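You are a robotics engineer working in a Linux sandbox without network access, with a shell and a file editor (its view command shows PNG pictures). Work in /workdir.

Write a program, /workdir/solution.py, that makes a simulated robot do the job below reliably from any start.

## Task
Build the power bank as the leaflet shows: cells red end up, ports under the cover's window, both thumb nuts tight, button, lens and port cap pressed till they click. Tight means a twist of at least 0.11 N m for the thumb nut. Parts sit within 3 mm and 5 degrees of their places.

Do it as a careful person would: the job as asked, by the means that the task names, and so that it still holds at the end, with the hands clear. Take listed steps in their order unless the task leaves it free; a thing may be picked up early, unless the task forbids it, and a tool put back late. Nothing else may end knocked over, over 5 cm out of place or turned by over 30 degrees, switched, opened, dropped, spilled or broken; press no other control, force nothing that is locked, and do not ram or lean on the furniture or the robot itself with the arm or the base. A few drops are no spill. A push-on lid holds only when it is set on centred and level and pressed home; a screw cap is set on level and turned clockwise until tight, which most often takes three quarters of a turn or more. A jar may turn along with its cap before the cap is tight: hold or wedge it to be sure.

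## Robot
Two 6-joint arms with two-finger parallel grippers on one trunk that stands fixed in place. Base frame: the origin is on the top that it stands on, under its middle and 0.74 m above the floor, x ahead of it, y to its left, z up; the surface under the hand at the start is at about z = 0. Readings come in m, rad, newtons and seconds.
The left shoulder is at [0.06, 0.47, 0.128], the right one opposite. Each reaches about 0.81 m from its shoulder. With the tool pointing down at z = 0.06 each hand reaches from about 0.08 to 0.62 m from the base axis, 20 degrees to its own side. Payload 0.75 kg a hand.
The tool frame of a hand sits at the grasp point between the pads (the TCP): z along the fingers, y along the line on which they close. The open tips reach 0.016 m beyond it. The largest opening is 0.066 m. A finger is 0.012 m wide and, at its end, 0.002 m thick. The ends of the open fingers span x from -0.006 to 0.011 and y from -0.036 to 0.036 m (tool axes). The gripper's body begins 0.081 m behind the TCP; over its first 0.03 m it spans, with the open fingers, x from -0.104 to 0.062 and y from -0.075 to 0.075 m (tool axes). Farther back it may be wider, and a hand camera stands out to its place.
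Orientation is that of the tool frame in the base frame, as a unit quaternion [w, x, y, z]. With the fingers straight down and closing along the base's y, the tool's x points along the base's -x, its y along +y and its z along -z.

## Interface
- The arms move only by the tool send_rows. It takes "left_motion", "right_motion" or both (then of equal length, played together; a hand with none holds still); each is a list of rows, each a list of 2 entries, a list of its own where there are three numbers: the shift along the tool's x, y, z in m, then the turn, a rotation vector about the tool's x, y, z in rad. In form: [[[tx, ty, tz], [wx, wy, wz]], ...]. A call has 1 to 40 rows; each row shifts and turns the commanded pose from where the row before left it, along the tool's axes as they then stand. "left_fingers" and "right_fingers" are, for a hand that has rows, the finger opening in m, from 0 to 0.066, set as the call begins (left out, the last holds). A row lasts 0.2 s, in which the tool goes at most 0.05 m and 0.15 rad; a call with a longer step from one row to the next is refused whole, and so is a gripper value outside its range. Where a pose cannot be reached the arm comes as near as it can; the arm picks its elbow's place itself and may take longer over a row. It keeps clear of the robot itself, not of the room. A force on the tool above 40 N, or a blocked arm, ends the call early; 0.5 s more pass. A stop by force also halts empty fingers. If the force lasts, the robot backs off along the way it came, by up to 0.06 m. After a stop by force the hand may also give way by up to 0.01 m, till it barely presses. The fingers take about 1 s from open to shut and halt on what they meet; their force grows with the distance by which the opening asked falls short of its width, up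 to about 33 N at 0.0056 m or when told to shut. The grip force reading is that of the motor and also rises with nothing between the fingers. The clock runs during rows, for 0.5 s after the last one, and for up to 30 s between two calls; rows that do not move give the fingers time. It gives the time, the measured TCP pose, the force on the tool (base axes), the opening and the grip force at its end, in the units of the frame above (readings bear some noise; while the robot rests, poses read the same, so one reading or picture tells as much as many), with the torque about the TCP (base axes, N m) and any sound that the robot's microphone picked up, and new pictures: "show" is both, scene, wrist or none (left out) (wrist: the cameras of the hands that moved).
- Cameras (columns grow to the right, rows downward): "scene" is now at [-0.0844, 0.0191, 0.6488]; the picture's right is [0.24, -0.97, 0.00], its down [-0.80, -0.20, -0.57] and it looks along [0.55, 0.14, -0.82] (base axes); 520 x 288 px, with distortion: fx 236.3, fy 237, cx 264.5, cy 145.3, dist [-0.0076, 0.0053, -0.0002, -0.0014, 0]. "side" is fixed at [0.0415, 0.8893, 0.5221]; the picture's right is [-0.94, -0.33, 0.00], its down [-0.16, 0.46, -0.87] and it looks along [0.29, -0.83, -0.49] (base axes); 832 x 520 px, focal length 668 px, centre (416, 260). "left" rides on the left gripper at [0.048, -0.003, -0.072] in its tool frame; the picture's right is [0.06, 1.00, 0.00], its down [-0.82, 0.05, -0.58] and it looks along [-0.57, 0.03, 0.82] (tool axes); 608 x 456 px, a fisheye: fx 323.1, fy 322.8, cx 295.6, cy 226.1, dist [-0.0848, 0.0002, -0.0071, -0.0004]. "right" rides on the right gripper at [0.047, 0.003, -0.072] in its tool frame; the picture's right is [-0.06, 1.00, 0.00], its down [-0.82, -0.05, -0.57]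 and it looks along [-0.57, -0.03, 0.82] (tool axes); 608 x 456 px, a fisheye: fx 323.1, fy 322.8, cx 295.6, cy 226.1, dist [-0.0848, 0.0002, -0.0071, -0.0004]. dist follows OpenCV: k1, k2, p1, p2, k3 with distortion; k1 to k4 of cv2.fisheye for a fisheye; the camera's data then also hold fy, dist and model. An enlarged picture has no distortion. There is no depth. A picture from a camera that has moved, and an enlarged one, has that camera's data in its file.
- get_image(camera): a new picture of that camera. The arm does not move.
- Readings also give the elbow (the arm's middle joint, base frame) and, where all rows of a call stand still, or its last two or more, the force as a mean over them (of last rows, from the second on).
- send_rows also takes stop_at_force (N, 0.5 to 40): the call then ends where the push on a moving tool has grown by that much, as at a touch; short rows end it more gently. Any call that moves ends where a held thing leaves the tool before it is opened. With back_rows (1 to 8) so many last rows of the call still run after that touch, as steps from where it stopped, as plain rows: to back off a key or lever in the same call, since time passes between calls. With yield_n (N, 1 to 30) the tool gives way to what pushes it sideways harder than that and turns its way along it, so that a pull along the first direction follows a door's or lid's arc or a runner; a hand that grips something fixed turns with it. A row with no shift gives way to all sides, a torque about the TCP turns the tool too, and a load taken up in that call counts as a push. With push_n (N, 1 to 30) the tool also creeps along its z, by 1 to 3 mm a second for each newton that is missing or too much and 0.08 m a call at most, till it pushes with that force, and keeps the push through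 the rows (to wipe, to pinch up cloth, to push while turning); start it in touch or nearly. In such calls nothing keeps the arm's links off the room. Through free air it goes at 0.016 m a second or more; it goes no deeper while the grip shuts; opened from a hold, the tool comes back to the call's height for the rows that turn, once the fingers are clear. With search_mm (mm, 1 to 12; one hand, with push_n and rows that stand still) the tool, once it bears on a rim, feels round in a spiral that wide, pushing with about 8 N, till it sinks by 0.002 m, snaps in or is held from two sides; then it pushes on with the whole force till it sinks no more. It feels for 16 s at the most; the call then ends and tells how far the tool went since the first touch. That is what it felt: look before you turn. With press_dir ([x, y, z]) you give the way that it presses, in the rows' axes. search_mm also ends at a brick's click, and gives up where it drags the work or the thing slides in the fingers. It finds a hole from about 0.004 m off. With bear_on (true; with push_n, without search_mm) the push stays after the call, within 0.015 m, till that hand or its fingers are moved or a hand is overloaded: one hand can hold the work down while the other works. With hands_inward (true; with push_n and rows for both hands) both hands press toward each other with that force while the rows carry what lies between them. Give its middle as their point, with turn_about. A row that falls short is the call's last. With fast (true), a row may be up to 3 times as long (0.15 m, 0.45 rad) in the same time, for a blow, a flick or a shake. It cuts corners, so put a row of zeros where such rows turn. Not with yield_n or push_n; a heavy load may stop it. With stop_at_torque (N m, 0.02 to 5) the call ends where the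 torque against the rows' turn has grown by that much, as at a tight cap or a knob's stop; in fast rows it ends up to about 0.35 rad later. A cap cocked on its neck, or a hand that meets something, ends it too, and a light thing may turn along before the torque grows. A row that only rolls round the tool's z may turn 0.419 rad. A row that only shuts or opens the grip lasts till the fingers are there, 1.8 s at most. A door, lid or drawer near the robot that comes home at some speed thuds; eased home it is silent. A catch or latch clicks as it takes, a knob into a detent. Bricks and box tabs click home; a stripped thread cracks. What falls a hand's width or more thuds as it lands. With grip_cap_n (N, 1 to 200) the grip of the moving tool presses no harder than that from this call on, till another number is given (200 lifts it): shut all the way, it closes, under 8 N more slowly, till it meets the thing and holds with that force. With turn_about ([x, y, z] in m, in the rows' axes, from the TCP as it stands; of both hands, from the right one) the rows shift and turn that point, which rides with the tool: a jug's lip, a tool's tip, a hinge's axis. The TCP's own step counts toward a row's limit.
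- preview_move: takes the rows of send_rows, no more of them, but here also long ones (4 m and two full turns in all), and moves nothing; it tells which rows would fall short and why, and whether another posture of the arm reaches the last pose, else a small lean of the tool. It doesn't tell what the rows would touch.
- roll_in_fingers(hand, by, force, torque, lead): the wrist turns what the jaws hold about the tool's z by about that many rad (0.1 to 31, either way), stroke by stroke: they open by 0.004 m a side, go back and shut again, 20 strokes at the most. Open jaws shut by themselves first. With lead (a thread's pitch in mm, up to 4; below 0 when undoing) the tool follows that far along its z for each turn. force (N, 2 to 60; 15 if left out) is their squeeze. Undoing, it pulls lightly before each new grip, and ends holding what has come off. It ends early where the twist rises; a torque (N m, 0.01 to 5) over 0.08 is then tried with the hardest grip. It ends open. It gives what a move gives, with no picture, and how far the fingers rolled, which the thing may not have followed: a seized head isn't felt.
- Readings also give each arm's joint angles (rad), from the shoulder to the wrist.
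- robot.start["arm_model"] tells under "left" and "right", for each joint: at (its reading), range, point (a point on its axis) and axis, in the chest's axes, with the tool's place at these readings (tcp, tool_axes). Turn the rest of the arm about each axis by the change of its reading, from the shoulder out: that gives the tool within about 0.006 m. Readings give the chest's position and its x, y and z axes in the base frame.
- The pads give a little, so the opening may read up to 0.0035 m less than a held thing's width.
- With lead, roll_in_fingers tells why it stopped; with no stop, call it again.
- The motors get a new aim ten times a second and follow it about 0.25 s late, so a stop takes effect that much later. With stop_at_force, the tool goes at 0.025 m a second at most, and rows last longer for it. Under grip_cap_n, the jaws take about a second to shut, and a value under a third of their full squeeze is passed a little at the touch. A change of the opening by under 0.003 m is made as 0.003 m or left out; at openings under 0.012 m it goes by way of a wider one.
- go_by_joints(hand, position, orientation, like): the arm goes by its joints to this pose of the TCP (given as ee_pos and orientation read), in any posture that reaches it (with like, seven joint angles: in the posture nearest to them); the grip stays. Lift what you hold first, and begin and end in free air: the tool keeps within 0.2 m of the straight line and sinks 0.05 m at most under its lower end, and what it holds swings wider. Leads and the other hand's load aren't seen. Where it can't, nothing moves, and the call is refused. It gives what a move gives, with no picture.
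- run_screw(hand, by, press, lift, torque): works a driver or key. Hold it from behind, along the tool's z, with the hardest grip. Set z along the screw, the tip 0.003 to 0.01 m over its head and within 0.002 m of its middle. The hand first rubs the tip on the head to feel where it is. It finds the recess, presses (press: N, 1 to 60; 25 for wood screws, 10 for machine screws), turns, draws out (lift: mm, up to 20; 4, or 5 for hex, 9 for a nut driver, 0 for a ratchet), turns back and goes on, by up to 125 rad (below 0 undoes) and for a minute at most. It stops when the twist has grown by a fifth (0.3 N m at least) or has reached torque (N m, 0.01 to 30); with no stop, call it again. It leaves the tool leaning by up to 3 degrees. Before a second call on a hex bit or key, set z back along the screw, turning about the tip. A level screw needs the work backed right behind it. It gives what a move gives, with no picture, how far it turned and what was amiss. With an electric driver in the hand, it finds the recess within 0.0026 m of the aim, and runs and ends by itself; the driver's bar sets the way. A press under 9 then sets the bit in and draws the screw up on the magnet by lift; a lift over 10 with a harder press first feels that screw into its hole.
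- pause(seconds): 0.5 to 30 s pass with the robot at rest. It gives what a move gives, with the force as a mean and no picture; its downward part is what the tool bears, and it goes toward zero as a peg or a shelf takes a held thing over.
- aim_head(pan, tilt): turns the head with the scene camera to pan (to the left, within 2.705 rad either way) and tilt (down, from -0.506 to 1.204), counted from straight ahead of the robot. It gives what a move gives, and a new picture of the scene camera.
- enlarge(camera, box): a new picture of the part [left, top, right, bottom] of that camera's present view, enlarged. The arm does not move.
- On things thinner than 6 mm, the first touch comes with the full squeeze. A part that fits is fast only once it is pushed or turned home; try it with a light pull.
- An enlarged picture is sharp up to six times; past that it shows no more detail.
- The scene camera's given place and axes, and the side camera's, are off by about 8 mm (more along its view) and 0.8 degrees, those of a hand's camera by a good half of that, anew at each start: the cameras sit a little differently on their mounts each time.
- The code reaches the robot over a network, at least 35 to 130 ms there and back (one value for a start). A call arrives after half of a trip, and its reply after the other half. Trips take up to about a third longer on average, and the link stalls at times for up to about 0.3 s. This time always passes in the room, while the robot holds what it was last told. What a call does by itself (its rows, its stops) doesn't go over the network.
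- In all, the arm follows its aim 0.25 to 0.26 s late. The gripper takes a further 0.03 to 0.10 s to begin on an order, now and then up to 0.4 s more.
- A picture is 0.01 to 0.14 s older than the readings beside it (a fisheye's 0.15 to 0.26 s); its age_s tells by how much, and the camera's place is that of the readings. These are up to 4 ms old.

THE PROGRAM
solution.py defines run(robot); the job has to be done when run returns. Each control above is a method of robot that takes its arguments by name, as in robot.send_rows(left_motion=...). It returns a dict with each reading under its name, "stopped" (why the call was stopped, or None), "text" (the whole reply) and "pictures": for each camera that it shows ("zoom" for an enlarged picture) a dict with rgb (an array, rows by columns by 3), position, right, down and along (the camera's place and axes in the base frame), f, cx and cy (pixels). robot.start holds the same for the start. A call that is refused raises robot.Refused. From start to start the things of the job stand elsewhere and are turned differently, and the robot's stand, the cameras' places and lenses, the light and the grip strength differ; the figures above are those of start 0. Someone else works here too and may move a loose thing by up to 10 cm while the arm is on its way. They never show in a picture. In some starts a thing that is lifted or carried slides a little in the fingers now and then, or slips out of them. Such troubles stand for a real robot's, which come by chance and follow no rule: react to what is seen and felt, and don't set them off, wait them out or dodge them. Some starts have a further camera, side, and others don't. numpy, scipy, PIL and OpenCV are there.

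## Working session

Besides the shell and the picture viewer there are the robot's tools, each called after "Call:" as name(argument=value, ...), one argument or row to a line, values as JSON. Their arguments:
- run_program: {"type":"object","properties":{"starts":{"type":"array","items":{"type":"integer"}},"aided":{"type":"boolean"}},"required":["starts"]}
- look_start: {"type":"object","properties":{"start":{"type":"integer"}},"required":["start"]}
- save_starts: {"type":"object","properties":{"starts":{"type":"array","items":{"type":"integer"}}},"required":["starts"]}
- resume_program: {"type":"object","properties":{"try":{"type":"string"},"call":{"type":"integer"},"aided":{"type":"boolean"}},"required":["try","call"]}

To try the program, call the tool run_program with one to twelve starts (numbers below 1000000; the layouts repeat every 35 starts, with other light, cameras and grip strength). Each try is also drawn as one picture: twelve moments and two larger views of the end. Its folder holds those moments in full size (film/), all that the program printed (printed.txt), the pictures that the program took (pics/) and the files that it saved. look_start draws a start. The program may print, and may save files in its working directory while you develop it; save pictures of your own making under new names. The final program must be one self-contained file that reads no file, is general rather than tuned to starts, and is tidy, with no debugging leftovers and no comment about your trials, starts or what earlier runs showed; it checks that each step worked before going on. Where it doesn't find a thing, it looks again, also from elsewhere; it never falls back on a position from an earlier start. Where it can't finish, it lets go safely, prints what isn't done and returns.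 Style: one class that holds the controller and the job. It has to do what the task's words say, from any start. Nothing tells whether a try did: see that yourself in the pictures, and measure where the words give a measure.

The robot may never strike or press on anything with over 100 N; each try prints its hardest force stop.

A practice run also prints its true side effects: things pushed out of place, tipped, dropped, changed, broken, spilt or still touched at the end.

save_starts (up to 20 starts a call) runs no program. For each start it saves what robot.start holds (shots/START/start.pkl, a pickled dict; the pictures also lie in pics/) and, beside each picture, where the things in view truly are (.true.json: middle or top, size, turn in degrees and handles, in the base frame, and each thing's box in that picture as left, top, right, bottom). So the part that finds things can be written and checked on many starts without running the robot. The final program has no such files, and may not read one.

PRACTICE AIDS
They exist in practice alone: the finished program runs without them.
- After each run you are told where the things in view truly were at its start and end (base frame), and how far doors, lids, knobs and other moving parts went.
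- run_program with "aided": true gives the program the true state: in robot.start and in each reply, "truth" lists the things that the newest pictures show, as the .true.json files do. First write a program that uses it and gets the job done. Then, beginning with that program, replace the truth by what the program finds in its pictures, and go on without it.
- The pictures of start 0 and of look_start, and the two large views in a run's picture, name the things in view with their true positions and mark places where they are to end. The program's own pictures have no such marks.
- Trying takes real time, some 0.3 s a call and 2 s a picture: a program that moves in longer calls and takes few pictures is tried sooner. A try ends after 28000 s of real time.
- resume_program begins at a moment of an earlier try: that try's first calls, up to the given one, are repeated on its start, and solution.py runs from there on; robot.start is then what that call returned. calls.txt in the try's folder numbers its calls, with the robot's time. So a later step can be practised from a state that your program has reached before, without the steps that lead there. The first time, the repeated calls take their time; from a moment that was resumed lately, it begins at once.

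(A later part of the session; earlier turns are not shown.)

View /workdir/tmp/a.png

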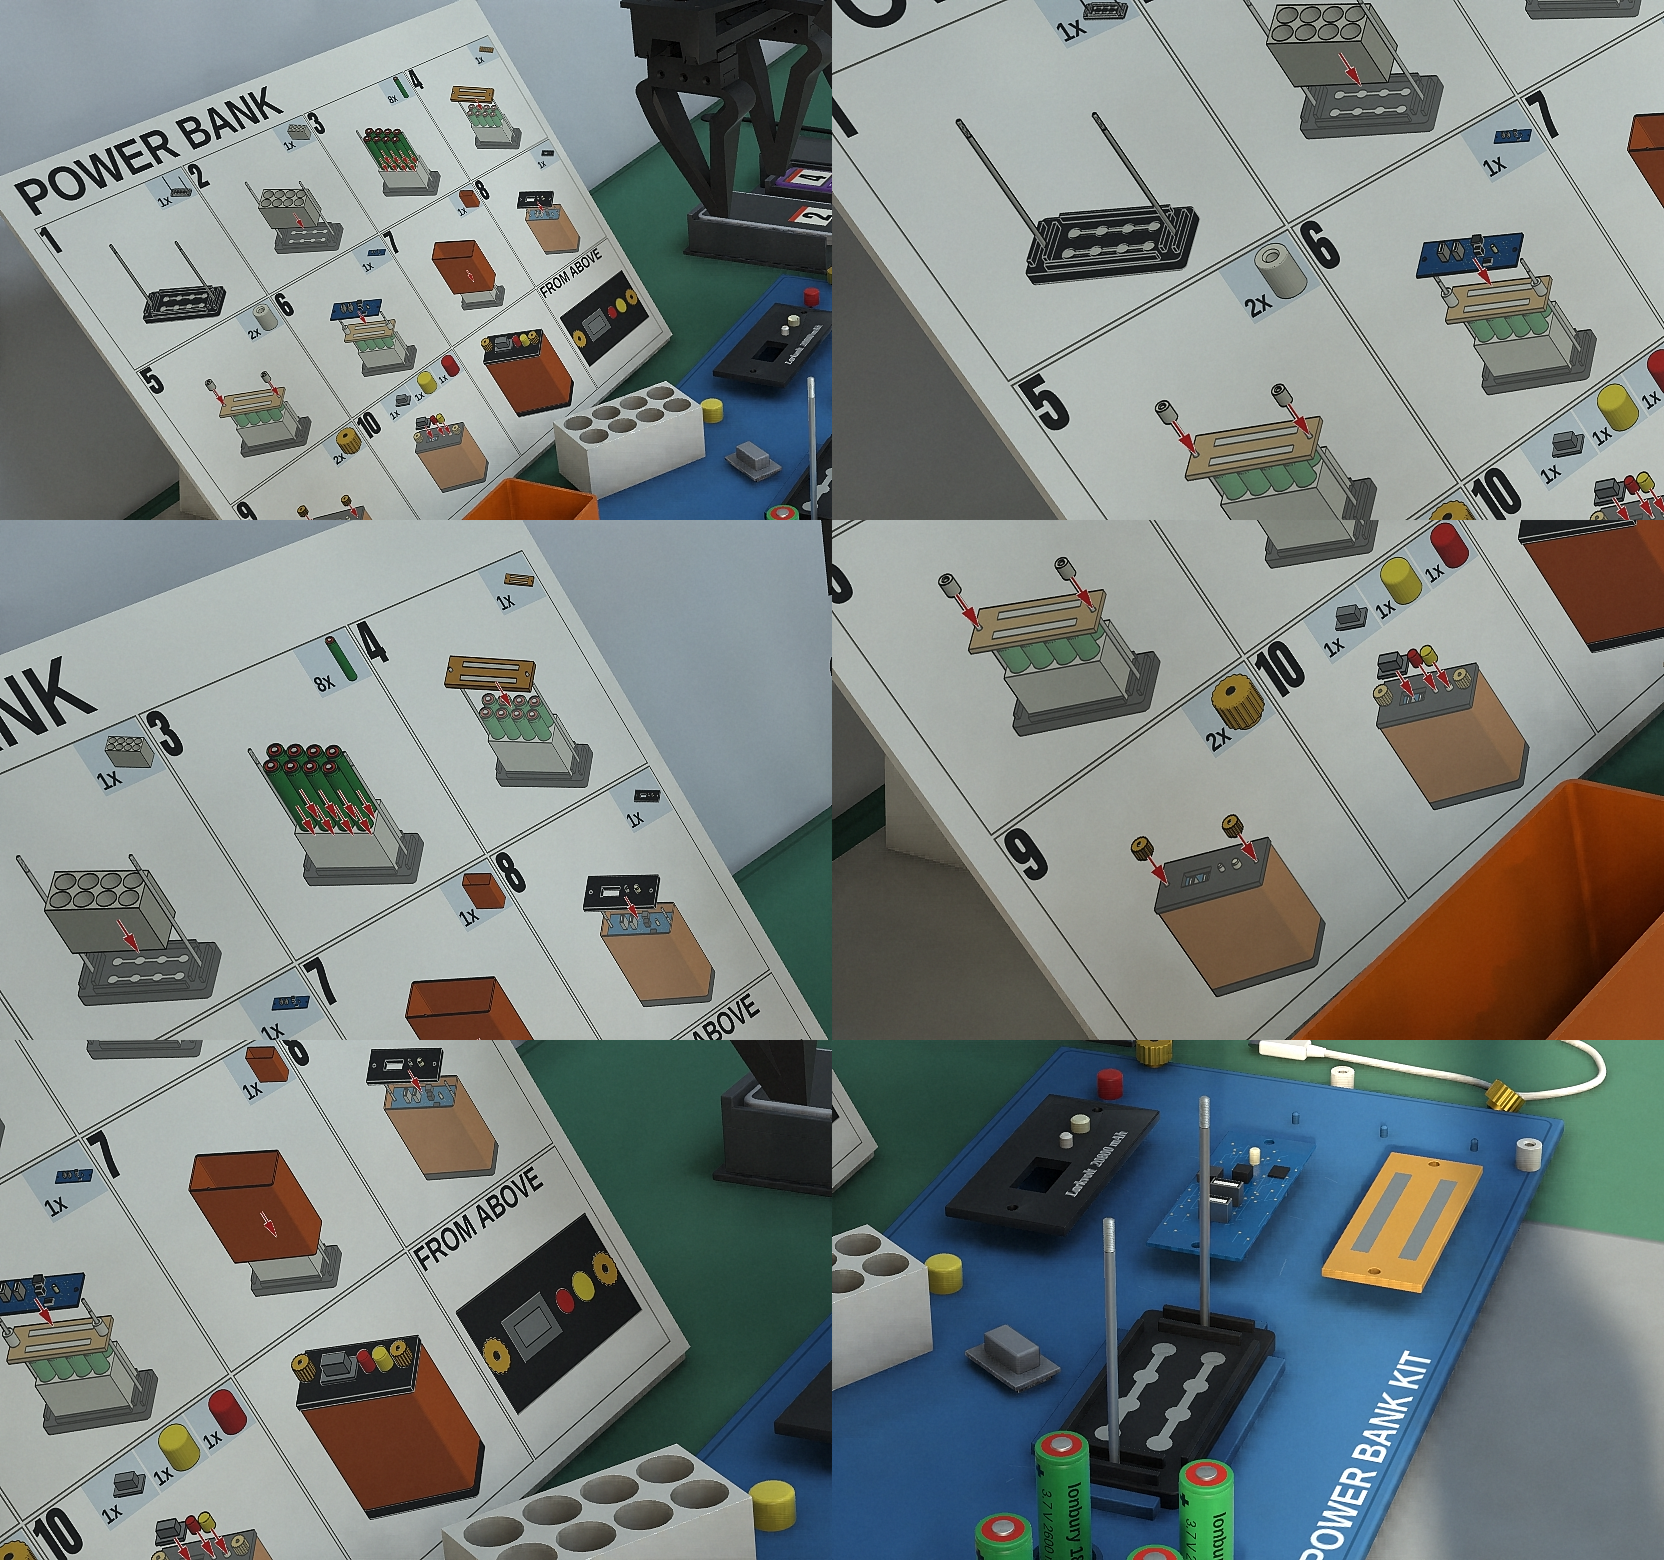

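View /workdir/tmp/b.png

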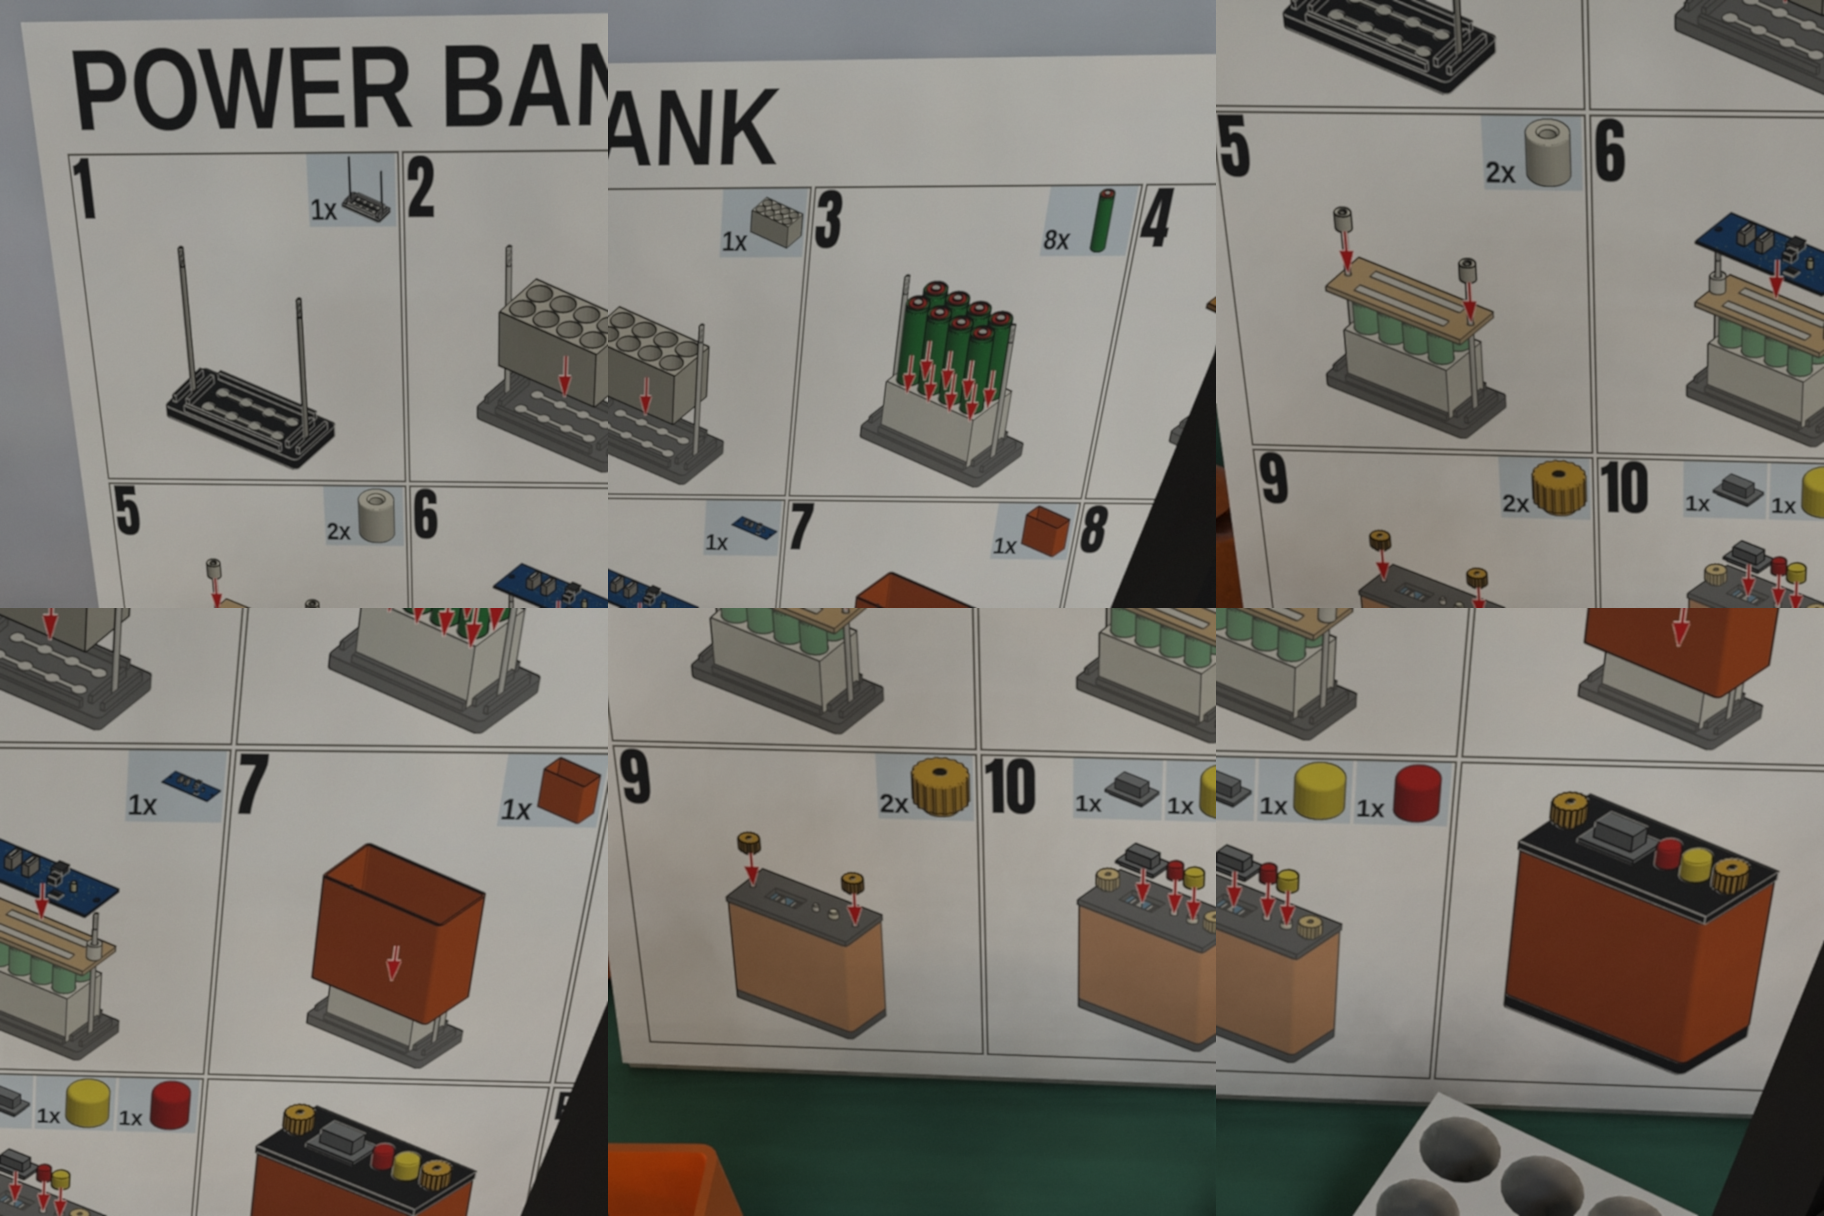

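View /workdir/tmp/c.png

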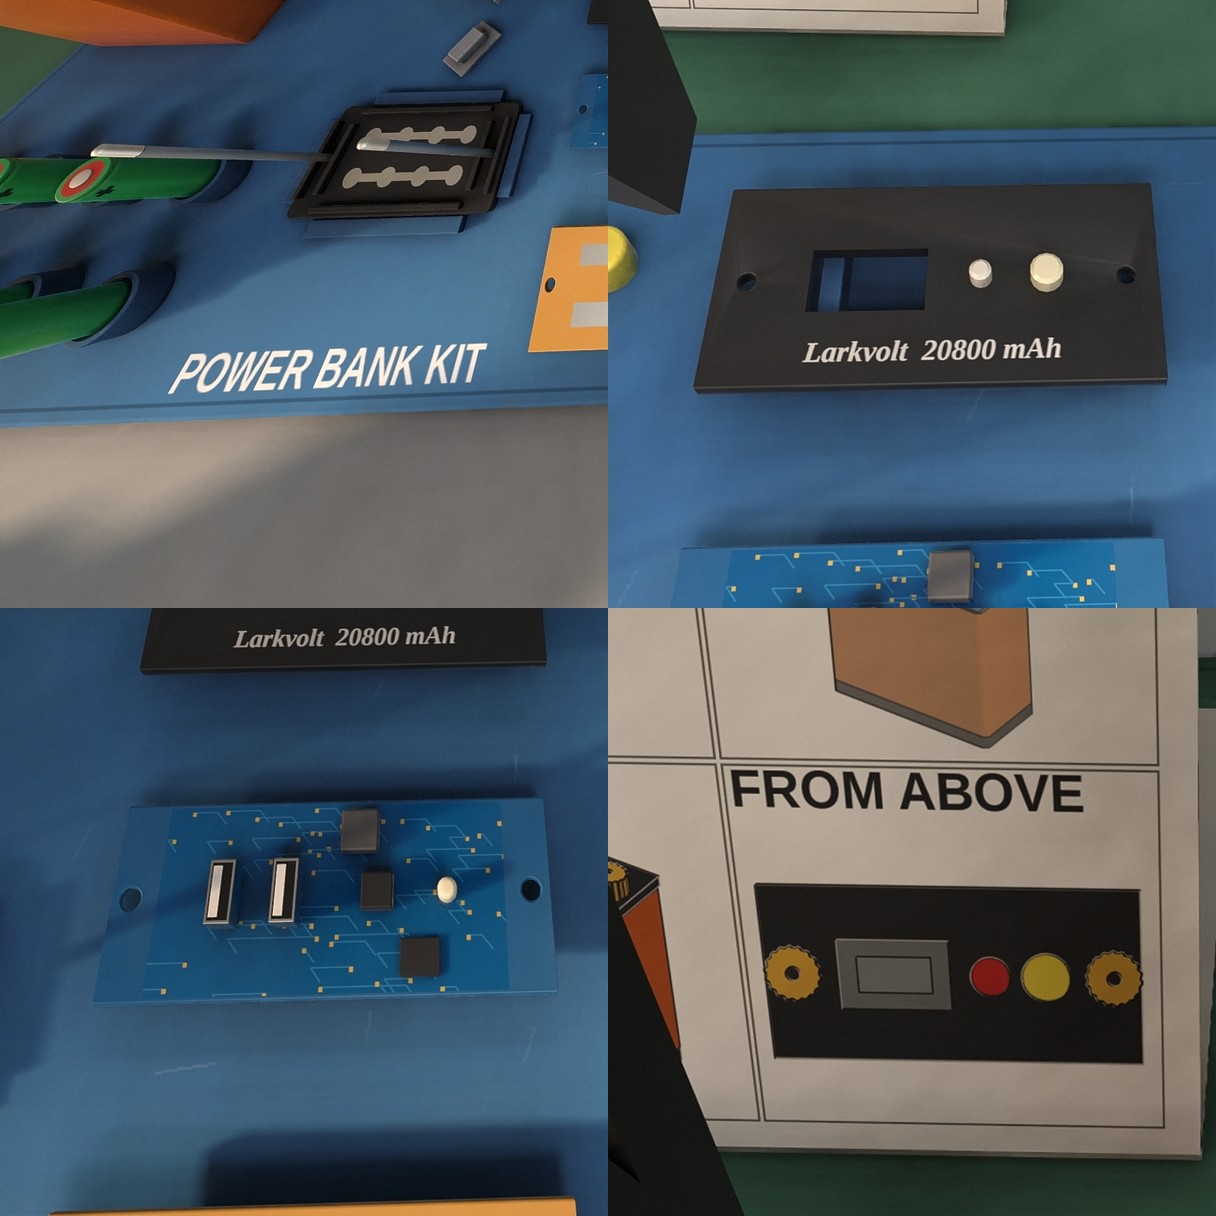

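```bash
cd /workdir; cat > solution.py <<'E'
import numpy as np, json, time, os
def run(robot):
    print(os.getcwd(), os.listdir('.'))
    def go(**k):
        t=time.time(); r=robot.send_rows(**k); 
        print('%.2fs'%(time.time()-t), r['clock'], r['left_ee_pos'], r['left_orientation'], r['left_joint angles'], r['left_ft_force'], r['stopped'])
        return r
    Z=[[0,0,0],[0,0,0]]
    r=go(left_motion=[Z]); print(r['text'])
    r=go(left_motion=[Z]*10)
    r=go(left_motion=[Z]*40)
    r=go(left_motion=[[[0,0.02,0],[0,0,0]]])
    r=go(left_motion=[Z])
    for i in range(10): r=go(left_motion=[[[0,-0.001,0],[0,0,0]]])
    for i in range(10): r=go(left_motion=[[[0.001,0,0],[0,0,0]]])
    for i in range(10): r=go(left_motion=[[[-0.001,0,0],[0,0,0]]])
    for i in range(10): r=go(left_motion=[[[0,0,0.001],[0,0,0]]])
    for i in range(10): r=go(left_motion=[[[0,0,-0.001],[0,0,0]]])
    for i in range(3):
        t=time.time(); r=robot.get_image(camera='left'); print('img',time.time()-t)
    print(r['text'], r.keys())
    for i in range(3):
        t=time.time(); r=robot.enlarge(camera='left',box=[250,150,350,250]); print('enl',time.time()-t)
    print(r['text'], r.keys())
    t=time.time(); r=robot.preview_move(left_motion=[[[0,-0.5,0.2],[0,0,0]]]); print(r['text'],time.time()-t)
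    t=time.time(); r=robot.pause(seconds=1); print(r['text'],time.time()-t)
    t=time.time(); r=robot.aim_head(pan=0.4,tilt=1.0); print(r['text'],time.time()-t)
    t=time.time(); r=robot.go_by_joints(hand='left',position=[0.28,0.16,0.22],orientation=[0,0,1,0]); print(r['text'],time.time()-t)
E
```

```text
(no output)
```

Call:
run_program(
  starts=[0],
)

```text
start 0: the program ran to its end; ended at 57 s after 65 calls; force stops 0; side effects: none; picture: runs/004_start0/film.png
truly, at the start (base frame, m): cell cage middle [0.456, 0.183, 0.028], turned -122.0 degrees; cell middle [0.264, 0.478, 0.041], turned 172.0 degrees; cell middle [0.248, 0.39, 0.041], turned -90.0 degrees; cell middle [0.248, 0.34, 0.041], turned -90.0 degrees; cell middle [0.248, 0.29, 0.041], turned -90.0 degrees; cell middle [0.3, 0.44, 0.041], turned -90.0 degrees; cell middle [0.3, 0.39, 0.041], turned -90.0 degrees; cell middle [0.3, 0.34, 0.041], turned -90.0 degrees; cell middle [0.3, 0.29, 0.041], turned -90.0 degrees; contact plate middle [0.251, 0.01, 0.022], turned -90.0 degrees; spacer middle [0.325, -0.149, 0.006], turned -97.0 degrees; spacer middle [0.215, -0.084, 0.014], turned 175.0 degrees; charger board middle [0.331, 0.01, 0.026], turned -90.0 degrees; orange case middle [0.413, 0.405, 0.054], turned -90.0 degrees; top cover middle [0.418, 0.01, 0.026], turned -90.0 degrees; thumb nut middle [0.241, -0.15, 0.009], turned -64.0 degrees
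truly, at the end (base frame, m): cell cage middle [0.456, 0.183, 0.028], turned -122.0 degrees; cell middle [0.264, 0.478, 0.041], turned 172.0 degrees; cell middle [0.248, 0.39, 0.041], turned -90.0 degrees; cell middle [0.248, 0.34, 0.041], turned -90.0 degrees; cell middle [0.248, 0.29, 0.041], turned -90.0 degrees; cell middle [0.3, 0.44, 0.041], turned -90.0 degrees; cell middle [0.3, 0.39, 0.041], turned -90.0 degrees; cell middle [0.3, 0.34, 0.041], turned -90.0 degrees; cell middle [0.3, 0.29, 0.041], turned -90.0 degrees; contact plate middle [0.251, 0.01, 0.022], turned -90.0 degrees; spacer middle [0.325, -0.149, 0.006], turned -97.0 degrees; spacer middle [0.215, -0.084, 0.014], turned 175.0 degrees; charger board middle [0.331, 0.01, 0.026], turned -90.0 degrees; orange case middle [0.413, 0.405, 0.054], turned -90.0 degrees; top cover middle [0.418, 0.01, 0.026], turned -90.0 degrees; thumb nut middle [0.241, -0.15, 0.009], turned -64.0 degrees
and 0.0 rad; no clear posture reaches the last pose from here) 0.1637742519378662
clock: 54.4
left_ee_pos: [0.3256, 0.2732, 0.267]
left_orientation: [-0.003, -0.001, 1.0, 0.003]
left_ft_force: [-6.9, 4.0, -6.4]
left_mean force: [-6.93, 4.68, -7.6]
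left_ft_torque: [-0.21, -0.23, 0.02]
left_grip_width: 0.0661
left_grasp_force: 0.0
left_joint angles: [0.639, -0.084, 0.0, 1.538, 0.0, 1.696, 0.639]
left_elbow: [0.0879, 0.4501, 0.4322]
right_ee_pos: [0.3532, -0.0308, 0.2218]
right_orientation: [-0.002, -0.001, 1.0, -0.004]
right_ft_force: [-1.4, -1.2, 0.8]
right_mean force: [-0.71, -0.84, 0.85]
right_ft_torque: [-0.02, -0.05, -0.03]
right_grip_width: 0.0661
right_grasp_force: 0.0
right_joint angles: [0.981, 0.852, 0.0, 0.23, 0.002, 2.07, 0.981]
right_elbow: [0.2071, -0.2499, 0.2808]
chest position: [0.0002, -0.0, 0.1282]
chest axes: [[1.0, 0.0, 0.0], [0.0, 1.0, 0.0], [0.0, 0.0, 1.0]]
head pan, tilt: [0.248, 0.962] 0.9013116359710693
clock: 55.6
left_ee_pos: [0.3257, 0.2732, 0.2672]
left_orientation: [-0.003, -0.001, 1.0, 0.003]
left_ft_force: [-5.7, 5.4, -6.8]
left_ft_torque: [-0.17, -0.24, -0.02]
left_grip_width: 0.0661
left_grasp_force: 0.1
left_joint angles: [0.639, -0.084, 0.0, 1.538, 0.0, 1.696, 0.639]
left_elbow: [0.0879, 0.449, 0.4318]
right_ee_pos: [0.3532, -0.0308, 0.2217]
right_orientation: [-0.002, -0.001, 1.0, -0.004]
right_ft_force: [-1.4, -0.2, 0.4]
right_ft_torque: [0.04, -0.02, -0.02]
right_grip_width: 0.0661
right_grasp_force: 0.0
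right_joint angles: [0.981, 0.852, 0.0, 0.23, 0.002, 2.07, 0.981]
right_elbow: [0.2071, -0.2499, 0.2808]
chest position: [0.0002, -0.0, 0.1282]
chest axes: [[1.0, 0.0, 0.0], [0.0, 1.0, 0.0], [0.0, 0.0, 1.0]]
head pan, tilt: [0.4, 1.0] 1.093858242034912
clock: 56.7
left_ee_pos: [0.2793, 0.1645, 0.2152]
left_orientation: [-0.006, -0.001, 1.0, 0.007]
left_ft_force: [-7.7, 10.7, -6.6]
left_ft_torque: [0.33, 0.13, -0.05]
left_grip_width: 0.0661
left_grasp_force: 0.1
left_joint angles: [0.948, 0.068, 0.0, 1.531, 0.002, 1.562, 0.948]
left_elbow: [0.1069, 0.4052, 0.4228]
right_ee_pos: [0.3531, -0.0309, 0.2216]
right_orientation: [-0.003, -0.001, 1.0, -0.004]
right_ft_force: [-1.9, -4.6, -1.0]
right_ft_torque: [0.25, -0.21, 0.03]
right_grip_width: 0.0661
right_grasp_force: 0.1
right_joint angles: [0.981, 0.85, 0.0, 0.236, 0.002, 2.066, 0.981]
right_elbow: [0.2071, -0.2499, 0.2808]
chest position: [0.0002, -0.0, 0.1282]
chest axes: [[1.0, 0.0, 0.0], [0.0, 1.0, 0.0], [0.0, 0.0, 1.0]]
head pan, tilt: [0.4, 1.0] 0.7879717350006104
```

```bash
cd /workdir; cat $(ls -d runs/*|tail -1)/printed.txt
```

```text
/workdir/runs/004_start0 ['.link', 'solution.py', 'printed.txt', 'pics']
0.58s 0.8 [0.3268, 0.2624, 0.267] [-0.003, 0.0, 1.0, 0.004] [0.661, -0.058, 0.0, 1.51, 0.0, 1.7, 0.661] [0.4, -2.0, 2.4] None
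clock: 0.8
left_ee_pos: [0.3268, 0.2624, 0.267]
left_orientation: [-0.003, 0.0, 1.0, 0.004]
left_ft_force: [0.4, -2.0, 2.4]
left_mean force: [0.16, -0.93, 1.96]
left_ft_torque: [0.29, 0.22, 0.02]
left_grip_width: 0.0661
left_grasp_force: 0.1
left_joint angles: [0.661, -0.058, 0.0, 1.51, 0.0, 1.7, 0.661]
left_elbow: [0.0929, 0.444, 0.4312]
right_ee_pos: [0.3529, -0.0311, 0.2223]
right_orientation: [-0.003, -0.001, 1.0, -0.004]
right_ft_force: [-4.3, -7.2, -2.5]
right_mean force: [-3.95, -5.51, -2.09]
right_ft_torque: [0.32, -0.24, -0.03]
right_grip_width: 0.0661
right_grasp_force: 0.1
right_joint angles: [0.983, 0.841, 0.0, 0.248, 0.0, 2.061, 0.981]
right_elbow: [0.206, -0.2511, 0.283]
left joints allow a turn about the tool's z of: [3.665, -2.269]
chest position: [0.0002, -0.0, 0.1282]
chest axes: [[1.0, 0.0, 0.0], [0.0, 1.0, 0.0], [0.0, 0.0, 1.0]]
head pan, tilt: [0.248, 0.962]
1.46s 3.4 [0.3269, 0.2624, 0.2669] [-0.003, 0.0, 1.0, 0.003] [0.661, -0.058, 0.0, 1.51, 0.0, 1.7, 0.661] [-0.2, -1.0, 0.9] None
5.01s 11.9 [0.3271, 0.2625, 0.2667] [-0.003, -0.001, 1.0, 0.003] [0.661, -0.058, 0.0, 1.511, 0.0, 1.698, 0.661] [-0.3, -0.4, 1.3] None
0.72s 12.7 [0.3294, 0.2792, 0.2628] [-0.01, 0.001, 1.0, 0.007] [0.616, -0.077, 0.0, 1.545, 0.0, 1.698, 0.614] [11.0, -9.1, 7.7] None
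0.48s 13.5 [0.3296, 0.2804, 0.2622] [-0.01, 0.0, 1.0, 0.007] [0.613, -0.077, 0.0, 1.546, 0.0, 1.698, 0.613] [9.8, -9.1, 7.8] None
0.48s 14.3 [0.3295, 0.2805, 0.2622] [-0.01, 0.0, 1.0, 0.007] [0.613, -0.077, 0.0, 1.546, 0.002, 1.698, 0.613] [9.3, -6.4, 5.3] None
0.45s 15.0 [0.3293, 0.2804, 0.2622] [-0.01, 0.0, 1.0, 0.007] [0.613, -0.079, 0.0, 1.548, 0.002, 1.696, 0.613] [9.3, -4.6, 4.8] None
0.45s 15.8 [0.3293, 0.2804, 0.2623] [-0.01, 0.0, 1.0, 0.007] [0.613, -0.079, 0.0, 1.548, 0.002, 1.696, 0.613] [4.1, -1.9, 0.9] None
0.45s 16.6 [0.3284, 0.2789, 0.2627] [-0.01, 0.0, 1.0, 0.007] [0.618, -0.079, 0.0, 1.548, 0.002, 1.696, 0.616] [3.0, -0.8, -0.5] None
0.45s 17.4 [0.3283, 0.2784, 0.2627] [-0.01, 0.0, 1.0, 0.006] [0.62, -0.079, 0.0, 1.548, 0.002, 1.696, 0.62] [1.4, 0.9, -3.8] None
0.66s 18.1 [0.3277, 0.2775, 0.2631] [-0.01, 0.0, 1.0, 0.006] [0.623, -0.079, 0.0, 1.546, 0.002, 1.696, 0.621] [1.2, 1.5, -3.6] None
0.52s 18.9 [0.3278, 0.2773, 0.2632] [-0.009, 0.0, 1.0, 0.006] [0.623, -0.079, 0.0, 1.546, 0.002, 1.696, 0.621] [0.5, 1.4, -2.5] None
0.52s 19.7 [0.3272, 0.2763, 0.2633] [-0.009, 0.0, 1.0, 0.006] [0.627, -0.079, 0.0, 1.546, 0.002, 1.696, 0.627] [-0.9, 2.6, -5.3] None
0.50s 20.4 [0.3267, 0.2757, 0.264] [-0.008, 0.0, 1.0, 0.005] [0.63, -0.08, 0.0, 1.543, 0.002, 1.696, 0.63] [-4.2, 3.8, -8.0] None
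0.51s 21.2 [0.3264, 0.2743, 0.2653] [-0.006, -0.001, 1.0, 0.004] [0.634, -0.08, 0.0, 1.539, 0.002, 1.696, 0.634] [-4.3, 3.2, -5.9] None
0.54s 22.0 [0.3255, 0.2728, 0.2653] [-0.006, -0.001, 1.0, 0.004] [0.637, -0.08, 0.0, 1.539, 0.002, 1.696, 0.639] [1.3, 1.1, -1.1] None
0.58s 22.8 [0.3255, 0.2728, 0.2654] [-0.006, 0.0, 1.0, 0.004] [0.639, -0.08, 0.0, 1.539, 0.0, 1.696, 0.639] [1.3, 0.5, -1.3] None
0.94s 23.5 [0.3252, 0.2722, 0.2655] [-0.006, 0.0, 1.0, 0.004] [0.641, -0.08, 0.0, 1.539, 0.0, 1.696, 0.641] [3.4, -1.7, 0.3] None
0.49s 24.3 [0.325, 0.2721, 0.2655] [-0.006, 0.0, 1.0, 0.004] [0.642, -0.08, 0.0, 1.539, 0.0, 1.696, 0.641] [5.4, -2.8, 3.3] None
0.48s 25.1 [0.3245, 0.2721, 0.2651] [-0.006, 0.0, 1.0, 0.004] [0.642, -0.08, 0.0, 1.541, 0.0, 1.696, 0.642] [9.5, -5.7, 6.0] None
0.52s 25.9 [0.3241, 0.2718, 0.265] [-0.006, 0.0, 1.0, 0.004] [0.644, -0.08, 0.0, 1.541, 0.0, 1.696, 0.644] [8.6, -5.2, 4.7] None
0.51s 26.6 [0.3232, 0.2715, 0.2638] [-0.008, 0.0, 1.0, 0.006] [0.646, -0.08, 0.0, 1.545, 0.0, 1.696, 0.646] [10.5, -6.6, 6.4] None
0.48s 27.4 [0.3222, 0.2707, 0.2639] [-0.008, 0.0, 1.0, 0.006] [0.649, -0.08, 0.0, 1.546, 0.0, 1.696, 0.649] [10.4, -6.5, 6.8] None
0.48s 28.2 [0.3207, 0.271, 0.2619] [-0.01, 0.0, 1.0, 0.008] [0.651, -0.082, 0.0, 1.553, 0.0, 1.696, 0.651] [12.0, -8.2, 6.3] None
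0.63s 29.0 [0.3203, 0.2707, 0.2618] [-0.01, 0.0, 1.0, 0.008] [0.653, -0.082, 0.0, 1.555, 0.0, 1.696, 0.653] [12.0, -7.2, 7.7] None
0.45s 29.7 [0.3201, 0.2708, 0.2614] [-0.01, 0.0, 1.0, 0.008] [0.653, -0.082, 0.0, 1.555, 0.0, 1.696, 0.653] [11.8, -7.6, 7.4] None
0.45s 30.5 [0.32, 0.2708, 0.2614] [-0.01, 0.0, 1.0, 0.008] [0.653, -0.084, 0.0, 1.557, 0.0, 1.696, 0.653] [7.6, -5.9, 3.3] None
0.45s 31.3 [0.32, 0.2709, 0.2615] [-0.01, 0.0, 1.0, 0.008] [0.653, -0.084, 0.0, 1.557, 0.0, 1.696, 0.653] [3.7, -4.1, 2.1] None
0.45s 32.1 [0.3203, 0.2713, 0.2616] [-0.01, 0.0, 1.0, 0.008] [0.651, -0.084, 0.0, 1.555, 0.0, 1.696, 0.651] [-0.3, -1.0, -4.9] None
0.45s 32.8 [0.3204, 0.2713, 0.2618] [-0.01, 0.0, 1.0, 0.008] [0.651, -0.084, 0.0, 1.555, 0.0, 1.696, 0.651] [-0.4, -0.1, -3.0] None
0.55s 33.6 [0.3209, 0.2719, 0.2622] [-0.01, 0.0, 1.0, 0.008] [0.649, -0.084, 0.0, 1.555, 0.0, 1.696, 0.649] [-4.4, 1.2, -5.7] None
0.66s 34.4 [0.3224, 0.2729, 0.2629] [-0.009, 0.0, 1.0, 0.007] [0.644, -0.084, 0.0, 1.552, 0.0, 1.696, 0.644] [-5.3, 2.7, -7.7] None
0.54s 35.2 [0.3225, 0.2729, 0.2631] [-0.008, 0.0, 1.0, 0.006] [0.644, -0.084, 0.0, 1.552, 0.0, 1.696, 0.644] [-5.3, 2.5, -6.9] None
0.50s 35.9 [0.3228, 0.2729, 0.2639] [-0.008, 0.0, 1.0, 0.006] [0.644, -0.084, 0.0, 1.55, 0.0, 1.696, 0.644] [-5.7, 2.8, -8.0] None
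0.51s 36.7 [0.3236, 0.2734, 0.2643] [-0.007, 0.0, 1.0, 0.005] [0.641, -0.084, 0.0, 1.548, 0.0, 1.696, 0.641] [-7.8, 2.9, -7.2] None
0.49s 37.5 [0.3238, 0.2733, 0.2646] [-0.006, 0.0, 1.0, 0.005] [0.641, -0.084, 0.0, 1.546, 0.0, 1.696, 0.641] [-6.5, 3.5, -7.1] None
0.50s 38.3 [0.324, 0.2733, 0.2647] [-0.006, 0.0, 1.0, 0.005] [0.641, -0.084, 0.0, 1.546, 0.0, 1.696, 0.641] [-4.9, 2.4, -3.9] None
0.51s 39.0 [0.3249, 0.2726, 0.2649] [-0.003, 0.0, 1.0, 0.003] [0.641, -0.084, 0.0, 1.546, 0.0, 1.691, 0.641] [-0.3, -1.3, 1.8] None
0.73s 39.8 [0.3253, 0.2728, 0.2649] [-0.003, 0.0, 1.0, 0.003] [0.639, -0.084, 0.0, 1.546, 0.0, 1.689, 0.639] [-3.2, 0.4, -0.2] None
0.51s 40.6 [0.326, 0.2727, 0.265] [-0.003, -0.001, 1.0, 0.002] [0.639, -0.084, 0.0, 1.546, 0.0, 1.686, 0.639] [1.9, -3.1, 6.2] None
0.48s 41.4 [0.3264, 0.2722, 0.2642] [-0.001, -0.001, 1.0, 0.001] [0.639, -0.084, 0.0, 1.546, 0.0, 1.682, 0.639] [3.4, -3.5, 6.1] None
0.56s 42.1 [0.3264, 0.2726, 0.263] [-0.002, -0.001, 1.0, 0.002] [0.639, -0.084, 0.0, 1.552, 0.0, 1.679, 0.639] [4.3, -3.7, 7.1] None
0.51s 42.9 [0.3264, 0.2724, 0.2616] [-0.002, -0.001, 1.0, 0.002] [0.639, -0.084, 0.0, 1.557, 0.0, 1.676, 0.639] [3.7, -3.6, 6.8] None
0.50s 43.7 [0.3264, 0.2724, 0.2603] [-0.003, -0.001, 1.0, 0.002] [0.639, -0.084, 0.0, 1.56, 0.0, 1.672, 0.639] [5.0, -4.9, 6.9] None
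0.45s 44.5 [0.3264, 0.2724, 0.2599] [-0.003, -0.001, 1.0, 0.003] [0.639, -0.084, 0.0, 1.562, 0.0, 1.67, 0.639] [4.3, -4.1, 6.5] None
0.63s 45.2 [0.3265, 0.2726, 0.2597] [-0.003, -0.001, 1.0, 0.003] [0.639, -0.084, 0.0, 1.564, 0.0, 1.67, 0.639] [4.1, -3.9, 6.4] None
0.49s 46.0 [0.3264, 0.2726, 0.2596] [-0.003, -0.001, 1.0, 0.003] [0.639, -0.084, 0.0, 1.564, 0.0, 1.67, 0.639] [-0.3, -0.7, 1.2] None
0.53s 46.9 [0.3264, 0.2727, 0.2596] [-0.003, -0.001, 1.0, 0.003] [0.639, -0.084, 0.0, 1.564, 0.0, 1.67, 0.639] [-3.8, 2.4, -4.6] None
0.51s 47.6 [0.326, 0.273, 0.2597] [-0.004, -0.001, 1.0, 0.003] [0.639, -0.084, 0.0, 1.562, 0.0, 1.674, 0.639] [-6.5, 4.1, -7.5] None
0.50s 48.4 [0.3256, 0.2732, 0.2601] [-0.004, -0.001, 1.0, 0.004] [0.639, -0.084, 0.0, 1.562, 0.0, 1.677, 0.639] [-6.6, 4.7, -8.5] None
0.47s 49.2 [0.3256, 0.2732, 0.2603] [-0.004, -0.001, 1.0, 0.004] [0.639, -0.084, 0.0, 1.56, 0.0, 1.677, 0.639] [-5.7, 4.3, -8.2] None
0.49s 50.0 [0.3257, 0.2732, 0.2631] [-0.004, -0.001, 1.0, 0.003] [0.639, -0.084, 0.0, 1.552, 0.0, 1.684, 0.639] [-8.2, 5.8, -8.5] None
0.63s 50.8 [0.3255, 0.2734, 0.2634] [-0.004, -0.001, 1.0, 0.003] [0.639, -0.084, 0.0, 1.55, 0.0, 1.686, 0.639] [-6.3, 4.3, -7.2] None
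0.47s 51.5 [0.3251, 0.2736, 0.2639] [-0.005, -0.001, 1.0, 0.004] [0.639, -0.084, 0.0, 1.548, 0.0, 1.689, 0.639] [-6.5, 4.8, -8.7] None
0.45s 52.3 [0.3256, 0.2735, 0.2665] [-0.003, -0.001, 1.0, 0.004] [0.639, -0.084, 0.0, 1.539, 0.0, 1.695, 0.639] [-7.4, 5.0, -8.6] None
img 0.8837227821350098
img 0.7614903450012207
img 0.8851237297058105
taken dict_keys(['stopped', 'text', 'taken', 'pictures'])
enl 0.7673895359039307
enl 0.6703238487243652
enl 0.6227381229400635
5.87 times; it has an f, cx and cy of its own dict_keys(['stopped', 'text', '5.87 times; it has an f, cx and cy of its own', 'pictures'])
left hand would fall short: row 1 (row 1: the arm would meet the other arm; short by 0.335 m and 0.0 rad; no clear posture reaches the last pose from here) 0.1637742519378662
clock: 54.4
left_ee_pos: [0.3256, 0.2732, 0.267]
left_orientation: [-0.003, -0.001, 1.0, 0.003]
left_ft_force: [-6.9, 4.0, -6.4]
left_mean force: [-6.93, 4.68, -7.6]
left_ft_torque: [-0.21, -0.23, 0.02]
left_grip_width: 0.0661
left_grasp_force: 0.0
left_joint angles: [0.639, -0.084, 0.0, 1.538, 0.0, 1.696, 0.639]
left_elbow: [0.0879, 0.4501, 0.4322]
right_ee_pos: [0.3532, -0.0308, 0.2218]
right_orientation: [-0.002, -0.001, 1.0, -0.004]
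right_ft_force: [-1.4, -1.2, 0.8]
right_mean force: [-0.71, -0.84, 0.85]
right_ft_torque: [-0.02, -0.05, -0.03]
right_grip_width: 0.0661
right_grasp_force: 0.0
right_joint angles: [0.981, 0.852, 0.0, 0.23, 0.002, 2.07, 0.981]
right_elbow: [0.2071, -0.2499, 0.2808]
chest position: [0.0002, -0.0, 0.1282]
chest axes: [[1.0, 0.0, 0.0], [0.0, 1.0, 0.0], [0.0, 0.0, 1.0]]
head pan, tilt: [0.248, 0.962] 0.9013116359710693
clock: 55.6
left_ee_pos: [0.3257, 0.2732, 0.2672]
left_orientation: [-0.003, -0.001, 1.0, 0.003]
left_ft_force: [-5.7, 5.4, -6.8]
left_ft_torque: [-0.17, -0.24, -0.02]
left_grip_width: 0.0661
left_grasp_force: 0.1
left_joint angles: [0.639, -0.084, 0.0, 1.538, 0.0, 1.696, 0.639]
left_elbow: [0.0879, 0.449, 0.4318]
right_ee_pos: [0.3532, -0.0308, 0.2217]
right_orientation: [-0.002, -0.001, 1.0, -0.004]
right_ft_force: [-1.4, -0.2, 0.4]
right_ft_torque: [0.04, -0.02, -0.02]
right_grip_width: 0.0661
right_grasp_force: 0.0
right_joint angles: [0.981, 0.852, 0.0, 0.23, 0.002, 2.07, 0.981]
right_elbow: [0.2071, -0.2499, 0.2808]
chest position: [0.0002, -0.0, 0.1282]
chest axes: [[1.0, 0.0, 0.0], [0.0, 1.0, 0.0], [0.0, 0.0, 1.0]]
head pan, tilt: [0.4, 1.0] 1.093858242034912
clock: 56.7
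left_ee_pos: [0.2793, 0.1645, 0.2152]
left_orientation: [-0.006, -0.001, 1.0, 0.007]
left_ft_force: [-7.7, 10.7, -6.6]
left_ft_torque: [0.33, 0.13, -0.05]
left_grip_width: 0.0661
left_grasp_force: 0.1
left_joint angles: [0.948, 0.068, 0.0, 1.531, 0.002, 1.562, 0.948]
left_elbow: [0.1069, 0.4052, 0.4228]
right_ee_pos: [0.3531, -0.0309, 0.2216]
right_orientation: [-0.003, -0.001, 1.0, -0.004]
right_ft_force: [-1.9, -4.6, -1.0]
right_ft_torque: [0.25, -0.21, 0.03]
right_grip_width: 0.0661
right_grasp_force: 0.1
right_joint angles: [0.981, 0.85, 0.0, 0.236, 0.002, 2.066, 0.981]
right_elbow: [0.2071, -0.2499, 0.2808]
chest position: [0.0002, -0.0, 0.1282]
chest axes: [[1.0, 0.0, 0.0], [0.0, 1.0, 0.0], [0.0, 0.0, 1.0]]
head pan, tilt: [0.4, 1.0] 0.7879717350006104
```

```bash
cd /workdir; mkdir -p dev; cat > dev/lib0.py <<'E'
import numpy as np, json, time, cv2
from scipy.spatial.transform import Rotation as Rot
def rv(v): return Rot.from_rotvec(np.asarray(v,float)).as_matrix()
def logR(R): return Rot.from_matrix(R).as_rotvec()
def q2R(q): return Rot.from_quat([q[1],q[2],q[3],q[0]]).as_matrix()
def R2q(R):
    q=Rot.from_matrix(R).as_quat(); return [float(q[3]),float(q[0]),float(q[1]),float(q[2])]
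def down(yaw_deg,pitch=0,roll=0):
    return rv([0,0,np.radians(yaw_deg)])@rv([0,np.pi,0])@rv([0,np.radians(pitch),0])@rv([np.radians(roll),0,0])
class Bot:
    def __init__(s,robot):
        s.robot=robot; s.r=robot.start; s.cmd={h:s.pose(h) for h in('left','right')}; s.log=[]; s.n=0
    def pose(s,h): return np.array(s.r[h+'_ee_pos']),q2R(s.r[h+'_orientation'])
    def rows(s,h,p,R,v=0.03,w=0.14,n=None):
        p0,R0=s.cmd[h]; d=np.array(p)-p0; a=logR(R0.T@R)
        n=n or max(1,int(np.ceil(max(np.linalg.norm(d)/v,np.linalg.norm(a)/w))))
        rows=[];Rc=R0
        for i in range(n):
            rows.append([(Rc.T@d/n).tolist(),(a/n).tolist()]); Rc=Rc@rv(a/n)
        s.cmd[h]=(np.array(p,float),R)
        return rows
    def send(s,h,rows,**k):
        if 'fingers' in k: k[h+'_fingers']=k.pop('fingers')
        for i in range(0,len(rows),40):
            s.r=s.robot.send_rows(**{h+'_motion':rows[i:i+40]},**k)
            s.rec('move',h)
            if s.r['stopped']: print('STOPPED',s.r['stopped'])
        return s.r
    def rec(s,kind,h,**k):
        s.log.append(dict(kind=kind,hand=h,cmd=[s.cmd[h][0].tolist(),s.cmd[h][1].tolist()],**{a:b for a,b in s.r.items() if a.startswith(h) or a=='clock'},**k))
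    def move(s,h,p,R,v=0.03,w=0.14,n=None,still=0,**k):
        return s.send(h,s.rows(h,p,R,v,w,n)+[[[0,0,0],[0,0,0]]]*still,**k)
    def pic(s,cam,box=None):
        r=s.robot.get_image(camera=cam) if box is None else s.robot.enlarge(camera=cam,box=[int(b) for b in box])
        s.n+=1
        if cam in('left','right'): s.rec('pic',cam,n=s.n,box=None if box is None else [int(b) for b in box])
        return list(r['pictures'].values())[0]
    def save(s): json.dump(s.log,open('log.json','w'))
def fish(pic,P):
    P=np.atleast_2d(P)-pic['position']; c=np.stack([P@pic['right'],P@pic['down'],P@pic['along']],1)
    r=np.hypot(c[:,0],c[:,1]); t=np.arctan2(r,c[:,2]); k=pic['dist']
    d=t*(1+k[0]*t**2+k[1]*t**4+k[2]*t**6+k[3]*t**8)/np.maximum(r,1e-9)
    return np.stack([pic['f']*d*c[:,0]+pic['cx'],pic['fy']*d*c[:,1]+pic['cy']],1)
E
cat > solution.py <<'E'
import sys; sys.path.insert(0,'/workdir/dev')
from lib0 import *
def run(robot):
    b=Bot(robot)
    b.move('right',[0.28,-0.25,0.25],down(0))
    for p,y,pi in [([0.33,0.33,0.20],0,0),([0.33,0.2,0.20],0,0),([0.36,0.16,0.17],0,0),([0.36,0.02,0.15],0,0),([0.28,0.02,0.12],0,0),([0.28,0.02,0.18],-45,0),([0.29,0.10,0.18],-90,0),([0.29,0.16,0.16],-90,0),([0.29,0.3,0.16],-90,0),([0.38,0.2,0.18],-90,0),([0.22,0.2,0.18],-90,0),([0.29,0.16,0.2],0,0),([0.29,0.2,0.18],45,0),([0.29,0.22,0.18],90,0),([0.29,0.16,0.16],90,0),([0.29,0.36,0.16],90,0),([0.38,0.3,0.18],90,0)]:
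        b.move('left',p,down(y,pi),still=2); b.pic('left')
        b.pic('left',[180,40,420,280])
    b.move('left',[0.25,0.40,0.25],down(0))
    for p,y,pi in [([0.30,-0.12,0.20],0,0),([0.36,-0.02,0.15],0,0),([0.28,-0.02,0.12],0,0),([0.28,-0.10,0.08],0,0),([0.36,-0.10,0.08],0,0),([0.29,-0.05,0.15],90,0),([0.29,0.02,0.15],90,20),([0.29,-0.1,0.15],-90,0)]:
        b.move('right',p,down(y,pi),still=2); b.pic('right')
        b.pic('right',[180,40,420,280])
    b.move('right',[0.28,-0.2,0.25],down(0))
    for w in (0.066,0.044,0.018,0.012,0.0):
        b.move('right',[0.28,-0.2,0.25],down(0),fingers=w,still=5); b.pic('right'); b.pic('right',[230,120,370,260])
    b.pic('scene');b.pic('side')
    b.save()
E
```

```text
(no output)
```

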